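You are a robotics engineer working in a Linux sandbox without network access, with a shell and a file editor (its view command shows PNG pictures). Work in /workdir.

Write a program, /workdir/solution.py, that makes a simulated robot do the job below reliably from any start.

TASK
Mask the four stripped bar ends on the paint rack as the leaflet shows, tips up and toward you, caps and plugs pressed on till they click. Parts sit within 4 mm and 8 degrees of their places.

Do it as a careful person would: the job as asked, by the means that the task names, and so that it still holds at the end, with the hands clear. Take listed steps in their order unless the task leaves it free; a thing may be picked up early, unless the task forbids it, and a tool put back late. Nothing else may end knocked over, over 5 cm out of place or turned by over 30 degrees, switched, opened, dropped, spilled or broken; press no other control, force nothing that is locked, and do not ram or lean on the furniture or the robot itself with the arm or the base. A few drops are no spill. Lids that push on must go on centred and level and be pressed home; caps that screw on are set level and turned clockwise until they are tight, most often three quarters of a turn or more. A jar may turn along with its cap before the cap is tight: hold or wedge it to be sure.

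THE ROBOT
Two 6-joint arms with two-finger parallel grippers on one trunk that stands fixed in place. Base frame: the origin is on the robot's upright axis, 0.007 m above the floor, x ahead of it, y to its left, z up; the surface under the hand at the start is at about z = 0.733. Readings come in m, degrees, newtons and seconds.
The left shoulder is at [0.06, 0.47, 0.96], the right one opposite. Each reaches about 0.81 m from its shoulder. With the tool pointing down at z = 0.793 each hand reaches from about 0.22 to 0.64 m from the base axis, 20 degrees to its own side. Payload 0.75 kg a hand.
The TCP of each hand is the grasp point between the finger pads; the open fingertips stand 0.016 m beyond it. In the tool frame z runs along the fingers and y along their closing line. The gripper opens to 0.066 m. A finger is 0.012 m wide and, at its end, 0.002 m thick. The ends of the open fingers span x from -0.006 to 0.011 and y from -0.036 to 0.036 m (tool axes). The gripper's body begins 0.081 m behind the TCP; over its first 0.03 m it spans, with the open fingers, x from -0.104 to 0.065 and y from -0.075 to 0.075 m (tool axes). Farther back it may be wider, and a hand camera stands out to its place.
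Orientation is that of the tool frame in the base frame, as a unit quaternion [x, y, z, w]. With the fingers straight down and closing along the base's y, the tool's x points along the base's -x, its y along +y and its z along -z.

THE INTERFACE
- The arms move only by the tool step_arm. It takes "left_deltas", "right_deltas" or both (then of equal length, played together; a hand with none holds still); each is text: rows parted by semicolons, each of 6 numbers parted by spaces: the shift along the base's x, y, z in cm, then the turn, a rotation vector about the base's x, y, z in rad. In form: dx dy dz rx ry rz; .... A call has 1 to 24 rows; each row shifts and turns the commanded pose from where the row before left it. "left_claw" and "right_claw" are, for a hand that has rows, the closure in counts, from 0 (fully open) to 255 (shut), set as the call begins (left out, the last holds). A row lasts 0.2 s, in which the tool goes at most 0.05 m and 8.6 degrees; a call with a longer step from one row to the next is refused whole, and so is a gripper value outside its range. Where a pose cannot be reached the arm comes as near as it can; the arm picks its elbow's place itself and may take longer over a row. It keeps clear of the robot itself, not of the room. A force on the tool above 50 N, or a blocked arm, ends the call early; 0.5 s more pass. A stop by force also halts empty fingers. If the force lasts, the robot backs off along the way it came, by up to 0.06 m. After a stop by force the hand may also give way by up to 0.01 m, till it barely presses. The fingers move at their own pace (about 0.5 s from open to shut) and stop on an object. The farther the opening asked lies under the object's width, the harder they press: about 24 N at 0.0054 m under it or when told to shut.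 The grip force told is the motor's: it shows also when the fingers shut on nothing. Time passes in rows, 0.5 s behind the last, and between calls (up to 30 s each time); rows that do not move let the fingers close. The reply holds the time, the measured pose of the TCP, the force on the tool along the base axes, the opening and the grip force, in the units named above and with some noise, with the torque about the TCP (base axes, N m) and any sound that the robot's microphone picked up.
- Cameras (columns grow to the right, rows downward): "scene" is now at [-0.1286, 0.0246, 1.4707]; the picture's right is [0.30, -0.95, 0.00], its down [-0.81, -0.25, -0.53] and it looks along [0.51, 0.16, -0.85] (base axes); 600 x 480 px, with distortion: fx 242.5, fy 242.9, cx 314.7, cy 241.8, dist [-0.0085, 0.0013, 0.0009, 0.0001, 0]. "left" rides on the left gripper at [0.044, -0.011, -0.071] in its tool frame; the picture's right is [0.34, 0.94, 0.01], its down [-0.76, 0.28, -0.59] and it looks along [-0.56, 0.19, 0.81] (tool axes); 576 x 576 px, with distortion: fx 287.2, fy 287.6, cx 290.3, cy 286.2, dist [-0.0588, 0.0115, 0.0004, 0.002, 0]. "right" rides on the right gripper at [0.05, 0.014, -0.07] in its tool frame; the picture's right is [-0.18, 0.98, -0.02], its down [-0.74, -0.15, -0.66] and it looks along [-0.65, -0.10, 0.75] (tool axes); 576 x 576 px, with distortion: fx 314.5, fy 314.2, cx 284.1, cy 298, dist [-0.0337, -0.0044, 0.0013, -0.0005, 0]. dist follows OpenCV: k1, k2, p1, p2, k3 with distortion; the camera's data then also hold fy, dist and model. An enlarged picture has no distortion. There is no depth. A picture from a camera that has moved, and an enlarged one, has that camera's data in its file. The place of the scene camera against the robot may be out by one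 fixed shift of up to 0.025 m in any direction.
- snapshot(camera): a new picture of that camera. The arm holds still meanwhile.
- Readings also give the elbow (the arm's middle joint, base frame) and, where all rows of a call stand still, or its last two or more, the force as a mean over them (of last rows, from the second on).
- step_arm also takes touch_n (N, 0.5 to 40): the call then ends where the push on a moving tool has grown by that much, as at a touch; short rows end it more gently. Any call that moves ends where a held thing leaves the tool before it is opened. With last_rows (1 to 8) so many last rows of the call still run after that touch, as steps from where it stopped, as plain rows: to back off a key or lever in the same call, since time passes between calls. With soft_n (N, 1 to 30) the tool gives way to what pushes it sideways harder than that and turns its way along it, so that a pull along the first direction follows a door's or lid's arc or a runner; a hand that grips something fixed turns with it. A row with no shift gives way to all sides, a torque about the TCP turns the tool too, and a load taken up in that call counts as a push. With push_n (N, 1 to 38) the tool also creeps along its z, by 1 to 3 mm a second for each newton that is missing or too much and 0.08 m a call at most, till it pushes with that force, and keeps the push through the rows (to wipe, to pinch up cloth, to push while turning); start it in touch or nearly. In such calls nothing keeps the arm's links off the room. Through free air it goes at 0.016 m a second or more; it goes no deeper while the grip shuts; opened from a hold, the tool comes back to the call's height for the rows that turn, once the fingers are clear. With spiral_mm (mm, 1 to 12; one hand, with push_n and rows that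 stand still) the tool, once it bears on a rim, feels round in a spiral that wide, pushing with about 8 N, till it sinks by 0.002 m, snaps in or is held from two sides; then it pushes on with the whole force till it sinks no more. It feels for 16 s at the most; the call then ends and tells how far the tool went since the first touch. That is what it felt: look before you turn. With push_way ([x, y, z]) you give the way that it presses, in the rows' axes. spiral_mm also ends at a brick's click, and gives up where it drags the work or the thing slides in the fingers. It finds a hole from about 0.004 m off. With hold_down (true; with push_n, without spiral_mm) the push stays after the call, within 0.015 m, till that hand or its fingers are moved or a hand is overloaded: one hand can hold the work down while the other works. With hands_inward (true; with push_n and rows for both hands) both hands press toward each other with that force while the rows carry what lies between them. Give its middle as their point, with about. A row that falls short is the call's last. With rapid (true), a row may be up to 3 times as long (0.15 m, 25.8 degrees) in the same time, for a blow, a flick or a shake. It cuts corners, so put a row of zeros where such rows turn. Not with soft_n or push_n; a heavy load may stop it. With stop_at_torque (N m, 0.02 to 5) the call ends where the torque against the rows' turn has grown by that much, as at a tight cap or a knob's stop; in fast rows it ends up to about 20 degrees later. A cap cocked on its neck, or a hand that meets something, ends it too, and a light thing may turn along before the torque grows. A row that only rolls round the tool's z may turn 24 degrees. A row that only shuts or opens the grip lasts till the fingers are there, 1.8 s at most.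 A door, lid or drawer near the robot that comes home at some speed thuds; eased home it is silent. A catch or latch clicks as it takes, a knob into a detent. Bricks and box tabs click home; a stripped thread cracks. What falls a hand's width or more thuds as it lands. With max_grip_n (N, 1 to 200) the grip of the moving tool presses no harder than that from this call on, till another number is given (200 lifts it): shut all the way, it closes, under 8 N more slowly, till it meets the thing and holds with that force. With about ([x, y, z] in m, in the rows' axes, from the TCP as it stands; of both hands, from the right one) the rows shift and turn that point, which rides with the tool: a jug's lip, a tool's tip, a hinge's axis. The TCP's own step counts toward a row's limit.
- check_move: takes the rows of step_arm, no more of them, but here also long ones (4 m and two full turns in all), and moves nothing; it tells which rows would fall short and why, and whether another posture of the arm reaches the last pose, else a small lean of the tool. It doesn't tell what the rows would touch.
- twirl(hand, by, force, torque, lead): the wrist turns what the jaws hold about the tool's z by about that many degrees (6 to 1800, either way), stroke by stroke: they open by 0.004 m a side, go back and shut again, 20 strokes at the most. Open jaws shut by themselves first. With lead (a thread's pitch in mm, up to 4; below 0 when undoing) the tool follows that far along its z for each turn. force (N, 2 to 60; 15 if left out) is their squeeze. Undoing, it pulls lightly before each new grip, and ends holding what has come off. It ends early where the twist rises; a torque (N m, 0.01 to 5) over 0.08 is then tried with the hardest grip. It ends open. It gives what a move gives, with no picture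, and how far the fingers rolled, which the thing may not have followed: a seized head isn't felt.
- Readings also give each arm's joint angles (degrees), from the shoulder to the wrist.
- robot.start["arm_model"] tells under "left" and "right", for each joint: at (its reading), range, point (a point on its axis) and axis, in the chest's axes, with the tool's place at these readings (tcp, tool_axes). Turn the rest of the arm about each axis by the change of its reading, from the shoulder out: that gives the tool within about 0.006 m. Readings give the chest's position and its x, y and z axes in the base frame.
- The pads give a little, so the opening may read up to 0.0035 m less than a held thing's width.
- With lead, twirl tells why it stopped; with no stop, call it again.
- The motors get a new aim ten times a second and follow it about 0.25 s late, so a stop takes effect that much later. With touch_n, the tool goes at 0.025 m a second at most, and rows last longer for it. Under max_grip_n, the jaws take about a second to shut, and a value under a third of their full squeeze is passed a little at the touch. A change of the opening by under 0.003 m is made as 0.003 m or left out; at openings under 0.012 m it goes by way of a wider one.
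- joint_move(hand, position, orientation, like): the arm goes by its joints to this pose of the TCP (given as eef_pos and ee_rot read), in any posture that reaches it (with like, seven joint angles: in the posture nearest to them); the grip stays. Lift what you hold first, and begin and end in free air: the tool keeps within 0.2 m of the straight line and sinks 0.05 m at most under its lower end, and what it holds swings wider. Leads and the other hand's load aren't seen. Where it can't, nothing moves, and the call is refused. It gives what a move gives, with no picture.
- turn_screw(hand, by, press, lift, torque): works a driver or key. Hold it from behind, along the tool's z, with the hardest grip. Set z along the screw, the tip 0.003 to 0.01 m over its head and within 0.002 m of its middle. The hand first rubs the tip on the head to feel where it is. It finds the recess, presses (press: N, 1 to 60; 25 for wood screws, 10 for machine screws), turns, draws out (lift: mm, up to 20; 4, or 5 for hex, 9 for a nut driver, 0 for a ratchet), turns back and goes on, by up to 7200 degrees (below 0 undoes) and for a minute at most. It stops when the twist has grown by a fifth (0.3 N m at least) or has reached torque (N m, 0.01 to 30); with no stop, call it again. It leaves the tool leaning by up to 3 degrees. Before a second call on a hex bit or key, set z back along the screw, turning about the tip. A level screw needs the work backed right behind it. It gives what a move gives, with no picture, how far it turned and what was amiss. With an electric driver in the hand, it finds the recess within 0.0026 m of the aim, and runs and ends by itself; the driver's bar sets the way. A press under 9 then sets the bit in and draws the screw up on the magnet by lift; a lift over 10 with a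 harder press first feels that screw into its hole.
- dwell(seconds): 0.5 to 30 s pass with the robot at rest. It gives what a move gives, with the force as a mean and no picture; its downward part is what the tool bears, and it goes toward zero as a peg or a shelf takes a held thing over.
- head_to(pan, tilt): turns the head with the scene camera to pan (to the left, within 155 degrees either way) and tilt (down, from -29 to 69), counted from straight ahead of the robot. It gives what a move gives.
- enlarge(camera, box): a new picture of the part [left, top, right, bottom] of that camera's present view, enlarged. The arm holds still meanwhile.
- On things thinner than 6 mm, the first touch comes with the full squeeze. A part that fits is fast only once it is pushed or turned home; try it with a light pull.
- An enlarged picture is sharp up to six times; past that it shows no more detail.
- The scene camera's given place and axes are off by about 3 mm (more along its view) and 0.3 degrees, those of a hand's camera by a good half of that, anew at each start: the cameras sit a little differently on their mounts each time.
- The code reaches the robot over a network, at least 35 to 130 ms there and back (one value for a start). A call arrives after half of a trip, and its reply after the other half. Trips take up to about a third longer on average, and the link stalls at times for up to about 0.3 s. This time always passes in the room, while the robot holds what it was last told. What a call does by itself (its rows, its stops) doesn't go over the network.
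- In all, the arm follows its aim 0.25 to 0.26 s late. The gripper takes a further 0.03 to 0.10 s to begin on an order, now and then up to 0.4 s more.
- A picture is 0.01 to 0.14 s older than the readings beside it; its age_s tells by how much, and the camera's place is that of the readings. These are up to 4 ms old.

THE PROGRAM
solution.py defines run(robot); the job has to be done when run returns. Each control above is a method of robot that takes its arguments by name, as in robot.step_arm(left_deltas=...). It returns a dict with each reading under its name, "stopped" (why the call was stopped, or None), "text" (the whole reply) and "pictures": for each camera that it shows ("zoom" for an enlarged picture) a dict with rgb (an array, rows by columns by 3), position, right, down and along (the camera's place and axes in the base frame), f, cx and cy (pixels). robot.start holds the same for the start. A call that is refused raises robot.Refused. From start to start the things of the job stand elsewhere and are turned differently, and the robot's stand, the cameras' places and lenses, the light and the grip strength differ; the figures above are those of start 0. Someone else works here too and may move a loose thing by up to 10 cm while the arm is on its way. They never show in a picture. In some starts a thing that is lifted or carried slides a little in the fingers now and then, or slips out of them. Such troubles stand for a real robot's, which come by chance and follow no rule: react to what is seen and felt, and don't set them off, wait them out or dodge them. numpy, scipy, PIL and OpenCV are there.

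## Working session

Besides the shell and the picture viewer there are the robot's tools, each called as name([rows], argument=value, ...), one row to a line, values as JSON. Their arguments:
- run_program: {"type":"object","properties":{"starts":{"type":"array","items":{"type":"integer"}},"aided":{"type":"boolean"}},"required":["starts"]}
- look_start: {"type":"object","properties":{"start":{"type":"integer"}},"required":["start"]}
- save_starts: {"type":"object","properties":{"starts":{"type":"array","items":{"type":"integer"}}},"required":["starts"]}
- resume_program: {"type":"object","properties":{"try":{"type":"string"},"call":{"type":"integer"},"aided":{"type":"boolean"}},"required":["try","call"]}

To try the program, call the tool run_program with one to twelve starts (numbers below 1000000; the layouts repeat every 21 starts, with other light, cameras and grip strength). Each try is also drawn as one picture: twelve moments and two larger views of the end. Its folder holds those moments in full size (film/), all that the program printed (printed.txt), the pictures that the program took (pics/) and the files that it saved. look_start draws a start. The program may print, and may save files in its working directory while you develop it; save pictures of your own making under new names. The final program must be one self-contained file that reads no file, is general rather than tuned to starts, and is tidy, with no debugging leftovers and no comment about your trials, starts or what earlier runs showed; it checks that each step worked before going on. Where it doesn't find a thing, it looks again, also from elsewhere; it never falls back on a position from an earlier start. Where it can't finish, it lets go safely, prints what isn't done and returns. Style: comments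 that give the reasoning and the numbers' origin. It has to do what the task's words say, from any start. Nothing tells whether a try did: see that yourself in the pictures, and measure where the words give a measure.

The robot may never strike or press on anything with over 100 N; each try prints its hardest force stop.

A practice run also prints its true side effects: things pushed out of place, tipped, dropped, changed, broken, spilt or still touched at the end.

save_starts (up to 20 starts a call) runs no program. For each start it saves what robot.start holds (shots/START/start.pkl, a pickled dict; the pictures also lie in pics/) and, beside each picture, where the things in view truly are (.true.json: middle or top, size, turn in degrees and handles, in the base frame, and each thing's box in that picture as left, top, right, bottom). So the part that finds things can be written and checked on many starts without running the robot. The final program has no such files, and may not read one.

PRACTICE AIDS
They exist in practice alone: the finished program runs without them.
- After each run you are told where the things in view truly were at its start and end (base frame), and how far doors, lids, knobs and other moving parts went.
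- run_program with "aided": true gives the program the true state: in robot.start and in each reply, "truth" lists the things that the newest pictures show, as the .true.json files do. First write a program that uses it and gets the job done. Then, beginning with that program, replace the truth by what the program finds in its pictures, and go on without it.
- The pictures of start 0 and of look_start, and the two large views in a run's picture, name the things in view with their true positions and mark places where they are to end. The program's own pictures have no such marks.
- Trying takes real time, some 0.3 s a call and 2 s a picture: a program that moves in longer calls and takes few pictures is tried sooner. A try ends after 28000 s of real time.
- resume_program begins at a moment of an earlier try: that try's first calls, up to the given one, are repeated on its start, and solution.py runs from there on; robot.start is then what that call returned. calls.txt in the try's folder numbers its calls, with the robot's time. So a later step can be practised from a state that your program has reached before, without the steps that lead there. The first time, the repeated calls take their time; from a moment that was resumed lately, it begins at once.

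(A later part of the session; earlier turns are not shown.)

```bash
cd /workdir && cat src/f_search.py dev/trace.py tools/build.py tools/log.sh tools/snap.py tools/ed.py
```

```text
# ---------------------------------------------------------------- finding things

# Hue (degrees) and saturation ranges, wide enough for the cameras' colour casts. Shape tells the
# parts apart; colour only rules out look-alikes such as the painted bar ends.
COLOURS = {"collar": ((150, 215), (.25, 1)), "cap": ((-5, 36), (.45, 1)), "plug": ((37, 70), (.45, 1)),
           "spindle": ((8, 55), (.15, .65)), "bar": ((-60, 300), (0, .3))}
# The circles on top of an upright part: their height and radii, and a radius with plain colour (mm).
TOP_CIRCLES = {"collar": (8.5, (16, 11.5), 14), "cap": (14, (15.5,), 7), "plug": (25.5, (10.3,), 5),
               "spindle": (69, (9.8,), 4), "bar": (RING_HEIGHT, (16, 11), 13.5)}


def has_colour(kind, rgb):
    """Which of these colours (n x 3) a part of that kind may have."""
    hue, saturation, _ = cv2.cvtColor(np.float32(rgb).reshape(1, -1, 3) / 255, cv2.COLOR_RGB2HSV)[0].T
    hue = (hue + 60) % 360 - 60
    (hue_low, hue_high), (low, high) = COLOURS[kind]
    return (hue >= hue_low) & (hue <= hue_high) & (saturation >= low) & (saturation <= high)


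def standing(kind, place, yaw=0.0):
    """The pose of a thing that stands upright at that place."""
    if kind == "bar":  # its ring is taller than its tube, so it tips forward a little
        return frame(place + .3 * MM * EZ, rot(EZ * yaw) @ rot(EY * 1.1 * DEG))
    return frame(place, rot(EZ * yaw))


class TopView:
    """A picture laid out on the table's plane, a pixel per mm; rows follow x and columns y."""
    CORNER, SIZE = np.array([.16, -.64]), (680, 1280)  # all that the arms can reach

    def __init__(self, world, picture):
        self.world, self.picture, self.level = world, picture, world.table
        camera = world.camera(picture)[0]
        self.eye, back = camera[:3, 3], inverse(camera)
        lens = np.r_[np.c_[np.eye(2) * picture.f, picture.centre], [EZ]]
        plane = lens @ np.c_[back[:3, 1] * MM, back[:3, 0] * MM, apply(back, np.r_[self.CORNER, self.level])]
        self.rgb, self.covered = (
            cv2.warpPerspective(image, plane, self.SIZE[::-1], flags=cv2.INTER_LINEAR | cv2.WARP_INVERSE_MAP)
            for image in (picture.rgb, picture.rgb.any(2).astype(np.uint8)))
        self.field = edge_field(self.rgb)

    def magnification(self, height):
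        return (self.eye[2] - self.level) / (self.eye[2] - self.level - height)

    def foot(self, column, row, height):
        """The place on the table under a point of that height which shows at this pixel."""
        shown = self.CORNER + np.array([row, column]) * MM
        return np.r_[self.eye[:2] + (shown - self.eye[:2]) / self.magnification(height), self.level]

    def pixels(self, points):
        shown = self.eye[:2] + (points[:, :2] - self.eye[:2]) * self.magnification(points[:, 2:] - self.level)
        return (shown - self.CORNER)[:, ::-1] / MM

    def circles(self, kind):
        """Places where the top of an upright part of that kind seems to be, likeliest first."""
        height, radii, plain = TOP_CIRCLES[kind]
        height *= self.world.scale * MM
        size = self.world.scale * self.magnification(height)
        v, u = np.mgrid[-24:25, -24:25]
        ring = sum(np.exp(-(np.hypot(u, v) - radius * size) ** 2 / 1.5) for radius in radii)
        scores = sum(cv2.filter2D(channel, -1, wave(2 * np.arctan2(v, u)) * ring / ring.sum())
                     for channel, wave in zip(self.field, (np.cos, np.sin)))
        angle = np.arange(16) * np.pi / 8
        dimmest = .8 * np.median(self.rgb[self.covered > 0][::50]) if kind == "bar" else 0
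        places = []
        for _, column, row in peaks(scores, .3, 4):
            colour = np.median(sample(self.rgb, [column, row] + plain * size * np.c_[np.cos(angle), np.sin(angle)]), 0)
            if has_colour(kind, colour)[0] and colour.min() >= dimmest:
                places.append(self.foot(column, row, height))
        return places

    def boards(self, half_x, half_y, height, yaws):
        """Places and yaws at which a board's top face (sizes in mm) seems to be, likeliest first."""
        height *= self.world.scale * MM
        half_x, half_y = (round(half * self.world.scale * self.magnification(height) / 2) for half in (half_x, half_y))
        cos, sin = edge_field(cv2.resize(self.rgb, None, fx=.5, fy=.5, interpolation=cv2.INTER_AREA))
        found = []
        for yaw in yaws:
            turn = cv2.getRotationMatrix2D((cos.shape[1] / 2, cos.shape[0] / 2), yaw / DEG, 1)
            upright = cv2.warpAffine(np.float32(cos * np.cos(2 * yaw) - sin * np.sin(2 * yaw)), turn,
                                     cos.shape[::-1], flags=cv2.INTER_LINEAR | cv2.WARP_INVERSE_MAP)
            ends = cv2.dilate(cv2.blur(upright, (1, 2 * half_x + 1)), np.ones((1, 2)))
            sides = cv2.dilate(cv2.blur(-upright, (2 * half_y + 1, 1)), np.ones((2, 1)))
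            edges = np.array([np.roll(ends, half_y, 1), np.roll(ends, -half_y, 1),
                              np.roll(sides, half_x, 0), np.roll(sides, -half_x, 0)])
            for score, column, row in peaks(edges.mean(0) + edges.min(0), .5, 10)[:3]:
                found.append((score, self.foot(*(2 * turn @ [column, row, 1] - .5), height), yaw))
        return [entry[1:] for entry in sorted(found, key=lambda entry: -entry[0])]


def adopt(world, picture, thing, sighting, height=0.0):
    """Enter an upright thing, whose origin is that high over the table, where it was sighted."""
    pose, eye = world.from_picture(picture, sighting.pose), world.camera(picture)[0][:3, 3]
    ray = pose[:3, 3] - eye
    place = eye + ray * (world.table + height - eye[2]) / ray[2]
    world.put_on_table(thing, standing(thing.kind, place, heading(pose[:3, 0])))
    thing.known = bool(world.absorb(picture, {thing: sighting}))
    if thing.known:
        world.add_cover(picture, thing)


def search_freedom(world, pose):
    """How far a fit may stray from a rough pose: mostly along the view, while the scale is vague."""
    freedom = spread(2, 2)
    freedom[:3, :3] += np.outer(pose[:3, 3], pose[:3, 3]) * (.04 if len(world.known()) < 3 else .006) ** 2
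    return freedom


def is_taken(world, place):
    return any(np.linalg.norm(world.pose(thing)[:3, 3] - place) < .015 for thing in world.known() if thing.kind in ORDER)


def find_at(world, picture, kind, places, height=0.0):
    """Enter the missing parts of a kind at those of the places where one shows best."""
    found = []
    for place in places:
        if not is_taken(world, place):
            yaws = np.arange(0, 360, 3) * DEG if kind == "bar" else [0]
            poses = [world.to_picture(picture, standing(kind, place, yaw)) for yaw in yaws]
            sighting = picture.best_fit(SHAPES[kind], poses, 3 * MM, search_freedom(world, poses[0]))
            if sighting and sighting.quality > (.42 if kind == "bar" else .52):
                found.append((sighting, place))
    for sighting, place in sorted(found, key=lambda entry: -entry[0].quality):
        if world.missing(kind) and not is_taken(world, place):
            adopt(world, picture, world.missing(kind)[0], sighting, height)


def find_upright(world, picture):
    """Search a picture for the boards and upright parts whose places aren't known."""
    for kind in ("cap", "collar", "spindle", "bar"):
        if world.missing(kind):
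            find_at(world, picture, kind, TopView(world, picture).circles(kind)[:12 if kind == "bar" else 50])
    if not world.rack.known:  # it faces the robot
        boards = TopView(world, picture).boards(31.1, 122.2, RACK_HEIGHT, np.arange(-36, 37, 1.2) * DEG)
        find_board(world, picture, world.rack, [standing("rack", *board) for board in boards[:12]])
    holes = np.outer([-1.5, -.5, .5, 1.5], EY * PLUG_PITCH * world.scale * MM)
    if not world.holder.known:  # it is under a row of plugs, or at any angle under a last one
        tops = TopView(world, picture).circles("plug")[:10]
        rows = [(a, heading(b - a) + np.pi / 2) for a, b in combinations(tops, 2)
                if abs(np.linalg.norm(b - a) / (PLUG_PITCH * world.scale * MM) - [1, 2, 3]).min() < .12]
        rows = rows or product(tops[:2], np.arange(0, 180, 2) * DEG)
        find_board(world, picture, world.holder, [standing("holder", *row) @ frame(hole) for row in rows for hole in holes])
    if world.holder.known and world.missing("plug"):
        floor = HOLE_FLOOR * world.scale * MM
        find_at(world, picture, "plug", apply(world.pose(world.holder), holes + EZ * floor), floor)


def find_board(world, picture, thing, poses):
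    poses = [world.to_picture(picture, pose) for pose in poses]
    sighting = poses and picture.best_fit(thing.shape, poses, 3 * MM, search_freedom(world, poses[0]), tries=5)
    if sighting and sighting.quality > .4:
        adopt(world, picture, thing, sighting)


def stitched(tiles):
    """One picture's data from enlarged parts of the same view."""
    f = tiles[0]["f"]
    corners = np.array([(np.array(corner) - (tile["cx"], tile["cy"])) * f / tile["f"]
                        for tile in tiles for corner in ((0, 0), np.shape(tile["rgb"])[1::-1])])
    centre, size = -corners.min(0), tuple(int(n) for n in np.ptp(corners, axis=0))
    rgb = np.zeros(size[::-1] + (3,), np.uint8)
    for tile in tiles:
        zoom = f / tile["f"]
        place = np.c_[np.eye(2) * zoom, centre - zoom * np.array([tile["cx"], tile["cy"]])]
        source = np.ascontiguousarray(tile["rgb"], np.uint8)
        core = np.pad(np.ones(np.subtract(source.shape[:2], 6), np.uint8), 3)
        inner = cv2.warpAffine(core, place, size, flags=cv2.INTER_NEAREST) > 0
        rgb[inner] = cv2.warpAffine(source, place, size, flags=cv2.INTER_CUBIC)[inner]
    return dict(tiles[0], rgb=rgb, cx=centre[0], cy=centre[1])




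# ================================================================ development tracing
import pickle as _pk, time as _tm, traceback as _tb
np.set_printoptions(suppress=True, linewidth=220)
class _D: n=0; job=None; depth=0; clock=0; log=[]
def say(*a): print('%4d %6.1f '%(_D.n,_D.clock)+'  '*_D.depth,*a,file=open('say.txt','a'))
def _nm(t): return '%s%d'%(t.kind,(t.slot.start-56)//6%4)
def _tw(t): return '%s %s'%((t[:3]/MM).round(1),(t[3:]/DEG).round(1))
def _s(a):
    if isinstance(a,Thing): return _nm(a)
    if isinstance(a,Arm): return a.side
    if isinstance(a,Carry): return 'carry(%s %.1f pitch %.0f from %s to %s)'%(a.side,a.cost,np.degrees(np.arctan2(-a.held[0,2],-a.held[2,2])),a.start[:3,3].round(3),a.end[:3,3].round(3)) if a.side else 'none'
    if isinstance(a,(tuple,list)): return '('+','.join(_s(x) for x in a)+')'
    if isinstance(a,np.ndarray): return str(a[:3,3].round(4)) if a.shape==(4,4) else str(a.round(3)) if a.size<7 else '..'
    if isinstance(a,float): return '%.4g'%a
    if isinstance(a,(Picture,dict)): return '.'
    return str(a)
class _Robot:
    def __init__(s,r): s._r=r; s.start=r.start; s.Refused=r.Refused
    def __getattr__(s,name):
        def f(**k):
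            r=getattr(s._r,name)(**k);_D.n+=1;_D.clock=r.get('clock',_D.clock);_D.log.append((name,k,{a:b for a,b in r.items() if a not in('pictures','truth')}))
            if 'truth' in r: _D.truth=r['truth']
            if name=='step_arm':
                ex=[l for l in r['text'].split('\n') if not l.startswith(('left_','right_','clock','chest','head','truth')) and 'joints allow a turn' not in l and 'stops so far' not in l]
                if ex or r['stopped']: say('!!',r['stopped'],ex)
            return r
        return f
def _wrap(cls,name,after=None,quiet=False):
    if not hasattr(cls,name): return
    f=getattr(cls,name)
    def g(self,*a,**k):
        if not quiet: say(name,*[_s(x) for x in a])
        _D.depth+=not quiet;n0=_D.n;t0=_tm.process_time()
        try: r=f(self,*a,**k)
        except Mishap as e:
            if not hasattr(e,'said'): e.said=1;say('MISHAP',e)
            raise
        finally: _D.depth-=not quiet
        if after: after(self,r,a,k,_D.n-n0,_tm.process_time()-t0)
        return r
    setattr(cls,name,g)
def _overlay(W,p,seen,tag=''):
    im=(255*(p.rgb/255.)**.75).astype(np.uint8)
    for t in W.known():
        if any(c[0] is t for c in p.covers):
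            for u in p.outline(t.shape,W.expected(p,t)[0],t)[1]: cv2.circle(im,tuple(int(a) for a in u*16),10 if p.camera=='scene' else 18,(0,255,0) if t in seen else (255,0,255),-1,cv2.LINE_AA,4)
    cv2.imwrite('o%04d%s.jpg'%(_D.n,tag),im[:,:,::-1],[cv2.IMWRITE_JPEG_QUALITY,88])
_obs=World.observe
def _observe(W,p,things,*a,**k):
    x0=W.x.copy();seen=_obs(W,p,things,*a,**k);miss=[_nm(t) for t in things if t not in seen and W.in_view(p,t) is not None]
    say('see',p.camera,' '.join('%s:%.0f/%.0f'%(_nm(t),s.quality*100,(s.misfit(W.expected(p,t)[0])**2).sum()) for t,s in seen.items()),'MISS '+','.join(miss) if miss else '',*(['wob',_tw(W.x[W.WOBBLE[p.camera]])] if p.camera!='scene' else []),*['| %s moved %s'%(_nm(t),_tw((W.x-x0)[t.slot])) for t in seen if t.hand or np.abs((W.x-x0)[t.slot][:3]).max()>.7*MM and _D.n>45])
    _overlay(W,p,seen);return seen
World.observe=_observe
def _F(a): return 'F %s w %.1f/%.1f'%(np.array(a.reply[a.side+'_ft_force']),a.opening/MM,a.reply[a.side+'_gripper_force'])
_wrap(Arm,'settle',lambda s,r,a,k,n,t:say('settle',n,_tw(twist_between(a[0],s.tool)),'q',(s.q/DEG).round()),True)
_wrap(Arm,'line',lambda s,r,a,k,n,t:say('line',a[0][:3,3].round(4),_tw(twist_between(a[0],s.tool)),_F(s)),True)
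_wrap(Arm,'grip',lambda s,r,a,k,n,t:say('grip %.1f'%(a[0]/MM),_F(s)),True)
_wrap(Job,'travel',lambda s,r,a,k,n,t:say('travel',a[0].side,a[1][:3,3].round(3),_tw(twist_between(a[1],a[0].tool)),'q',(a[0].q/DEG).round(),'cpu %.1f'%t),True)
_wrap(Job,'inspect',lambda s,r,a,k,n,t:say('inspect',_nm(a[1]),'proud %.1f'%(s.world.proud(a[1])/MM),'home',a[1].home,'click',a[0].clicked,'skew',[round(s.world.skew(b)/DEG,1) for b in s.world.known('bar') if b.seat==a[1].seat]),True)
_wrap(World,'sight',lambda s,r,a,k,n,t:say('sight',_nm(a[1]),r and 'q %.2f'%r.quality,r and _tw(both(s.pose(a[1]).T)@twist_between(s.pose(a[1]),s.from_picture(a[0],r.pose)))) or setattr(_D,'pic',a[0]),True)
_wrap(Job,'look_at_held',lambda s,r,a,k,n,t:say('held',_nm(a[1]),_tw(s.world.x[a[1].slot]),'w %.1f'%(a[0].opening/MM)),True)
def _trail(name,fmt):
    cls=Job if hasattr(Job,name) else Arm;f=getattr(cls,name)
    def g(self,*a,**k):
        arm=a[0] if cls is Job else self;out=[];snd=arm.send
        def send(*b,**kk):
            try: snd(*b,**kk)
            finally: out.append(fmt(arm,a))
        arm.send=send
        try: return f(self,*a,**k)
        finally: del arm.send;say(name,' '.join(out))
    setattr(cls,name,g)
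def _off(arm,home,point,axis): d=(apply(arm.tool,point)-apply(home,point))/MM;return '%.1f/%.1f'%(d@axis,np.linalg.norm(d-(d@axis)*axis))
_trail('slide',lambda arm,a:_off(arm,*a[1:4])+'*'*int(arm.strain.any()))
_trail('bear_on',lambda arm,a:_off(arm,arm_pose(arm.side,a[0])[0],a[2],-a[1])+':%.0fN'%(-np.array(arm.reply[arm.side+'_ft_force'])@a[1]))
for _n in('pick','recover','drag','set_down','mount','press','get_to_know','overview','take_stock','square_up','clear_way'): _wrap(Job,_n)
_wrap(Job,'next_carry',lambda s,r,a,k,n,t:say('PLAN',_s(r),'cpu %.1f'%t),True)
_wrap(Job,'get_to_know',lambda s,r,a,k,n,t:say('known',len(s.world.known()),'off',(s.world.x[:12]/DEG).round(2),'sd',(np.sqrt(np.diag(s.world.P))[:12]/DEG).round(2),'z %.4f k %.4f'%(s.world.table,s.world.scale)) or cv2.imwrite('clutter.png',np.vstack([s.clutter.bare[::-1,::-1]*255,np.uint8(np.sqrt(s.clutter.height[::-1,::-1]/.3)*255)])),True)
_init=Job.__init__
def _ji(s,r): _D.job=s;_init(s,r)
Job.__init__=_ji
def _snap(J):
    W=J.world;return dict(n=_D.n,x=W.x.copy(),P=W.P.copy(),mounts=W.mounts,joints=dict(W.joints),opening=dict(W.opening),last=dict(W.last_look),things=[{k:v for k,v in t.__dict__.items() if k!='shape'} for t in W.things],clutter=J.clutter.__dict__,wide={k:v for k,v in J.wide.__dict__.items() if k not in('rgb','smooth','covers')},arms={h:dict({k:v for k,v in a.__dict__.items() if k not in('robot','world','reply','lens','send')},lens={k:(np.zeros((576,576,0)) if k=='rgb' else v) for k,v in a.lens.items()}) for h,a in J.arms.items()},clock=_D.clock)
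def _restore(S,robot):
    J=Job.__new__(Job);W=World.__new__(World);_D.job=J;J.robot=robot;J.world=W;W.x,W.P,W.mounts,W.joints,W.opening,W.last_look=[S[k] for k in('x','P','mounts','joints','opening','last')];W.things=[]
    for d in S['things']: t=Thing(d['kind'],d['slot']);t.__dict__.update(d);W.things.append(t)
    W.rack,W.holder=W.things[:2];J.clutter=Clutter.__new__(Clutter);J.clutter.__dict__.update(S['clutter']);J.wide=Picture.__new__(Picture);J.wide.__dict__.update(S['wide']);J.arms={}
    for h in SIDES:
        class R: start=dict(robot.start if robot else {},pictures={h:S['arms'][h]['lens']})
        a=J.arms[h]=Arm(R,W,h);a.robot=robot;a.__dict__.update(S['arms'][h])
    if hasattr(J,'fresh'): J.fresh()
    _D.n=S['n'];return J
_nc=Job.next_carry
def _next(J,*a,**k):
    if J.robot: _pk.dump(_snap(J),open('s%04d.pkl'%_D.n,'wb'))
    return _nc(J,*a,**k)
Job.next_carry=_next
_run=run
def run(robot):
    robot=_Robot(robot);t0=_tm.time()
    try:
        if RESUME:
            cv2.setNumThreads(1);J=_restore(_pk.load(open(RESUME,'rb')),robot);J.world.read(robot.start);J.get_to_know=lambda:None;(experiment if 'experiment' in globals() else Job.run)(J)
        else: _run(robot)
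    except Exception: say(_tb.format_exc());print(_tb.format_exc()[-300:])
    finally:
        if _D.job and _D.job.clutter: _pk.dump(_snap(_D.job),open('s%04d.pkl'%_D.n,'wb'))
        _pk.dump(_D.log,open('log.pkl','wb'));say('END cpu %.0f real %.0f'%(_tm.process_time(),_tm.time()-t0))
import sys,glob
# build.py final | dev [snapshot.pkl|-] [experiment.py]
s=''.join(open(f).read() for f in sorted(glob.glob('/workdir/src/*.py')));a=sys.argv[1:]+['-','-']
if a[0]!='final':
    s+=open('/workdir/dev/trace.py').read()+'RESUME=%r\n'%(None if a[1]=='-' else '/workdir/'+a[1])
    if a[2:] and a[2]!='-': s+=open(a[2]).read()
compile(s,'s','exec');open('/workdir/solution.py','w').write(s);print(s.count('\n'),'lines')
#!/bin/bash
# log.sh run [from] [to] [width]
grep -v '^  File\|^    [a-zA-Z~^]\|^   *[~^]' /workdir/runs/$1/say.txt | awk -v a=${2:-0} -v b=${3:-99999} '($1+0>=a && $1+0<=b) || $1!~/^[0-9]/' | sed 's/  */ /g;s/\[ /[/g;s/ \]/]/g' | cut -c1-${4:-170}
import sys,pickle,glob;sys.path.insert(0,'/workdir/tools')
def dev():
    g={'RESUME':None}
    for f in sorted(glob.glob('/workdir/src/*.py'))+['/workdir/dev/trace.py']: exec(compile(open(f).read(),f,'exec'),g)
    g['say']=print
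    g['snap']=lambda f:g['_restore'](pickle.load(open('/workdir/runs/'+f,'rb')),None)
    g['nm']=g['_nm'];g['G']=g
    return {k:v for k,v in g.items() if not k.startswith('__')}
def sub(f,a,b):
    import glob
    f=glob.glob('/workdir/src/'+f+'_*.py')[0] if len(f)==1 else f
    s=open(f).read();assert s.count(a)==1,(f,a,s.count(a));open(f,'w').write(s.replace(a,b))
def between(f,a,z,b):
    import glob
    f=glob.glob('/workdir/src/'+f+'_*.py')[0] if len(f)==1 else f
    s=open(f).read();assert s.count(a)==1,(f,a,s.count(a));i=s.index(a);j=s.index(z,i+1) if z else len(s);open(f,'w').write(s[:i]+b+s[j:])
```

```bash
cd /workdir && export OMP_NUM_THREADS=1 && (timeout 400 python tools/mock.py 0 2>&1 | tail -5 & timeout 400 python tools/mock.py 12 2>&1 | tail -5; wait) && python tools/build.py dev && ls runs | tail -20
```

```text
Trying again: there is no way to carry a bar to its place
Trying again: there is no way to carry a bar to its place
Trying again: there is no way to carry a bar to its place
Trying again: there is no way to carry a bar to its place
mock 0 calls 327 60s mounted 11 snapped 0 skew [-0.3, -1.2, -0.5] hits [('spindle0', 197)]
mock 12 calls 593 72s mounted 20 snapped 8 skew [0.7, 0.5, -0.5, 0.8] hits [('spindle2', 158), ('spindle3', 176), ('cap2', 348), ('holder3', 447), ('holder3', 469), ('holder3', 492), ('holder3', 515), ('spindle0', 561), ('collar3', 561), ('plug3', 561), ('spindle0', 580), ('collar3', 580)]
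2144 lines
010_start3
010_start4
011_start3
012_start3
013_start3
014_start3
015_start3
018_start10
018_start11
018_start12
018_start13
018_start14
018_start15
018_start16
018_start17
018_start18
018_start19
mock0
mock12
mock3
```

run_program(starts=[3,12])

```text
start 3: the program ran to its end; ended at 412 s after 281 calls; force stops 1, the hardest at 50 N; side effects: mk collar is still touched; picture: runs/019_start3/film.png
truly, at the start (base frame, m): wooden spindle middle [0.352, 0.179, 0.784], turned -127.0 degrees; masking collar middle [0.418, -0.23, 0.754], turned 101.0 degrees; stripped bar end middle [0.593, 0.113, 0.769], turned 178.0 degrees; wooden spindle middle [0.496, -0.209, 0.784], turned 159.0 degrees; masking collar middle [0.495, -0.028, 0.754], turned -85.0 degrees; stripped bar end middle [0.584, 0.037, 0.769], turned 164.0 degrees; wooden spindle middle [0.449, -0.447, 0.784], turned 128.0 degrees; masking collar middle [0.361, -0.317, 0.754], turned -163.0 degrees; stripped bar end middle [0.508, -0.291, 0.769], turned -171.0 degrees; wooden spindle middle [0.405, -0.054, 0.784], turned 26.0 degrees; masking collar middle [0.393, 0.136, 0.754], turned 161.0 degrees; stripped bar end middle [0.491, -0.363, 0.769], turned 164.0 degrees; masking cap middle [0.418, 0.229, 0.757], turned 86.0 degrees; masking plug middle [0.345, -0.026, 0.767], turned -173.0 degrees; masking cap middle [0.524, 0.165, 0.757], turned 59.0 degrees; masking plug middle [0.339, -0.069, 0.767], turned 142.0 degrees
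truly, at the end (base frame, m): wooden spindle middle [0.607, -0.034, 0.8], turned -117.0 degrees; masking collar middle [0.582, -0.206, 0.799], turned 144.0 degrees; stripped bar end middle [0.593, 0.113, 0.769], turned 178.0 degrees; wooden spindle middle [0.598, -0.091, 0.8], turned 128.0 degrees; masking collar middle [0.598, -0.091, 0.799], turned -82.0 degrees; stripped bar end middle [0.584, 0.037, 0.769], turned 164.0 degrees; wooden spindle middle [0.582, -0.206, 0.8], turned -83.0 degrees; masking collar middle [0.294, -0.46, 1.047], turned -134.0 degrees; stripped bar end middle [0.508, -0.291, 0.769], turned -171.0 degrees; wooden spindle middle [0.59, -0.149, 0.8], turned 5.0 degrees; masking collar middle [0.393, 0.136, 0.754], turned 161.0 degrees; stripped bar end middle [0.491, -0.363, 0.769], turned 164.0 degrees; masking cap middle [0.418, 0.229, 0.757], turned 86.0 degrees; masking plug middle [0.345, -0.026, 0.767], turned -173.0 degrees; masking cap middle [0.524, 0.165, 0.757], turned 59.0 degrees; masking plug middle [0.339, -0.069, 0.767], turned 142.0 degrees
Trying again: the right arm was stopped in row 1 (right hand): the force on the tool passed its limit at 50 N (the readings are from after the stop); the commanded pose is now the measured one
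    ~^^^^^^^^^^^^^
  File "solution.py", line 2011, in recover
    self.take_stock()
    ~~~~~~~~~~~~~~~^^
  File "solution.py", line 2069, in g
    try: r=f(self,*a,**k)
           ~^^^^^^^^^^^^^
  File "solution.py", line 1795, in take_stock
    raise RuntimeError("missing")
RuntimeError: missing

start 12: the program ran to its end; ended at 1231 s after 842 calls; force stops 1, the hardest at 50 N; side effects: none; picture: runs/019_start12/film.png
truly, at the start (base frame, m): wooden spindle middle [0.378, -0.105, 0.777], turned -45.0 degrees; masking collar middle [0.429, 0.146, 0.744], turned 171.0 degrees; stripped bar end middle [0.56, 0.16, 0.762], turned 168.0 degrees; wooden spindle middle [0.51, -0.133, 0.777], turned 168.0 degrees; masking collar middle [0.442, -0.014, 0.744], turned 80.0 degrees; stripped bar end middle [0.558, 0.084, 0.762], turned -179.0 degrees; wooden spindle middle [0.465, -0.159, 0.777], turned -57.0 degrees; masking collar middle [0.362, 0.094, 0.744], turned 122.0 degrees; stripped bar end middle [0.523, -0.262, 0.762], turned 163.0 degrees; wooden spindle middle [0.325, -0.327, 0.777], turned 155.0 degrees; masking collar middle [0.414, 0.052, 0.744], turned -25.0 degrees; stripped bar end middle [0.306, -0.033, 0.762], turned -102.0 degrees; masking cap middle [0.445, 0.198, 0.748], turned -111.0 degrees; masking plug middle [0.546, -0.368, 0.759], turned 28.0 degrees; masking cap middle [0.534, -0.011, 0.748], turned 138.0 degrees; masking plug middle [0.501, -0.349, 0.759], turned 148.0 degrees
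truly, at the end (base frame, m): wooden spindle middle [0.599, -0.012, 0.797], turned -132.0 degrees; masking collar middle [0.599, -0.012, 0.795], turned 121.0 degrees; stripped bar end middle [0.586, 0.032, 0.821], turned 106.0 degrees; wooden spindle middle [0.577, -0.141, 0.797], turned 93.0 degrees; masking collar middle [0.566, -0.206, 0.796], turned 70.0 degrees; stripped bar end middle [0.571, -0.033, 0.82], turned 112.0 degrees; wooden spindle middle [0.588, -0.077, 0.797], turned -139.0 degrees; masking collar middle [0.588, -0.077, 0.796], turned 61.0 degrees; stripped bar end middle [0.563, -0.097, 0.821], turned 106.0 degrees; wooden spindle middle [0.565, -0.206, 0.797], turned -135.0 degrees; masking collar middle [0.576, -0.141, 0.795], turned -106.0 degrees; stripped bar end middle [0.519, -0.206, 0.82], turned 180.0 degrees; masking cap middle [0.599, -0.012, 0.834], turned 173.0 degrees; masking plug middle [0.546, -0.368, 0.759], turned 28.0 degrees; masking cap middle [0.587, -0.076, 0.835], turned 85.0 degrees; masking plug middle [0.564, 0.108, 0.837], turned 176.0 degrees
Trying again: the cap isn't where it was
Trying again: the plug doesn't go on
Trying again: the plug doesn't go on
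Trying again: the left arm was stopped in row 5 (left hand): the arm was blocked (hand on something outside); the commanded pose is now the measured one
Trying again: the left arm was stopped in row 5 (left hand): the force on the tool passed its limit at 50 N (the readings are from after the stop); the commanded pose is now the measured one
Trying again: the plug doesn't show on its seat
    ~^^^^^^^^^^^^^
  File "solution.py", line 2011, in recover
    self.take_stock()
    ~~~~~~~~~~~~~~~^^
  File "solution.py", line 2069, in g
    try: r=f(self,*a,**k)
           ~^^^^^^^^^^^^^
  File "solution.py", line 1795, in take_stock
    raise RuntimeError("missing")
RuntimeError: missing
```

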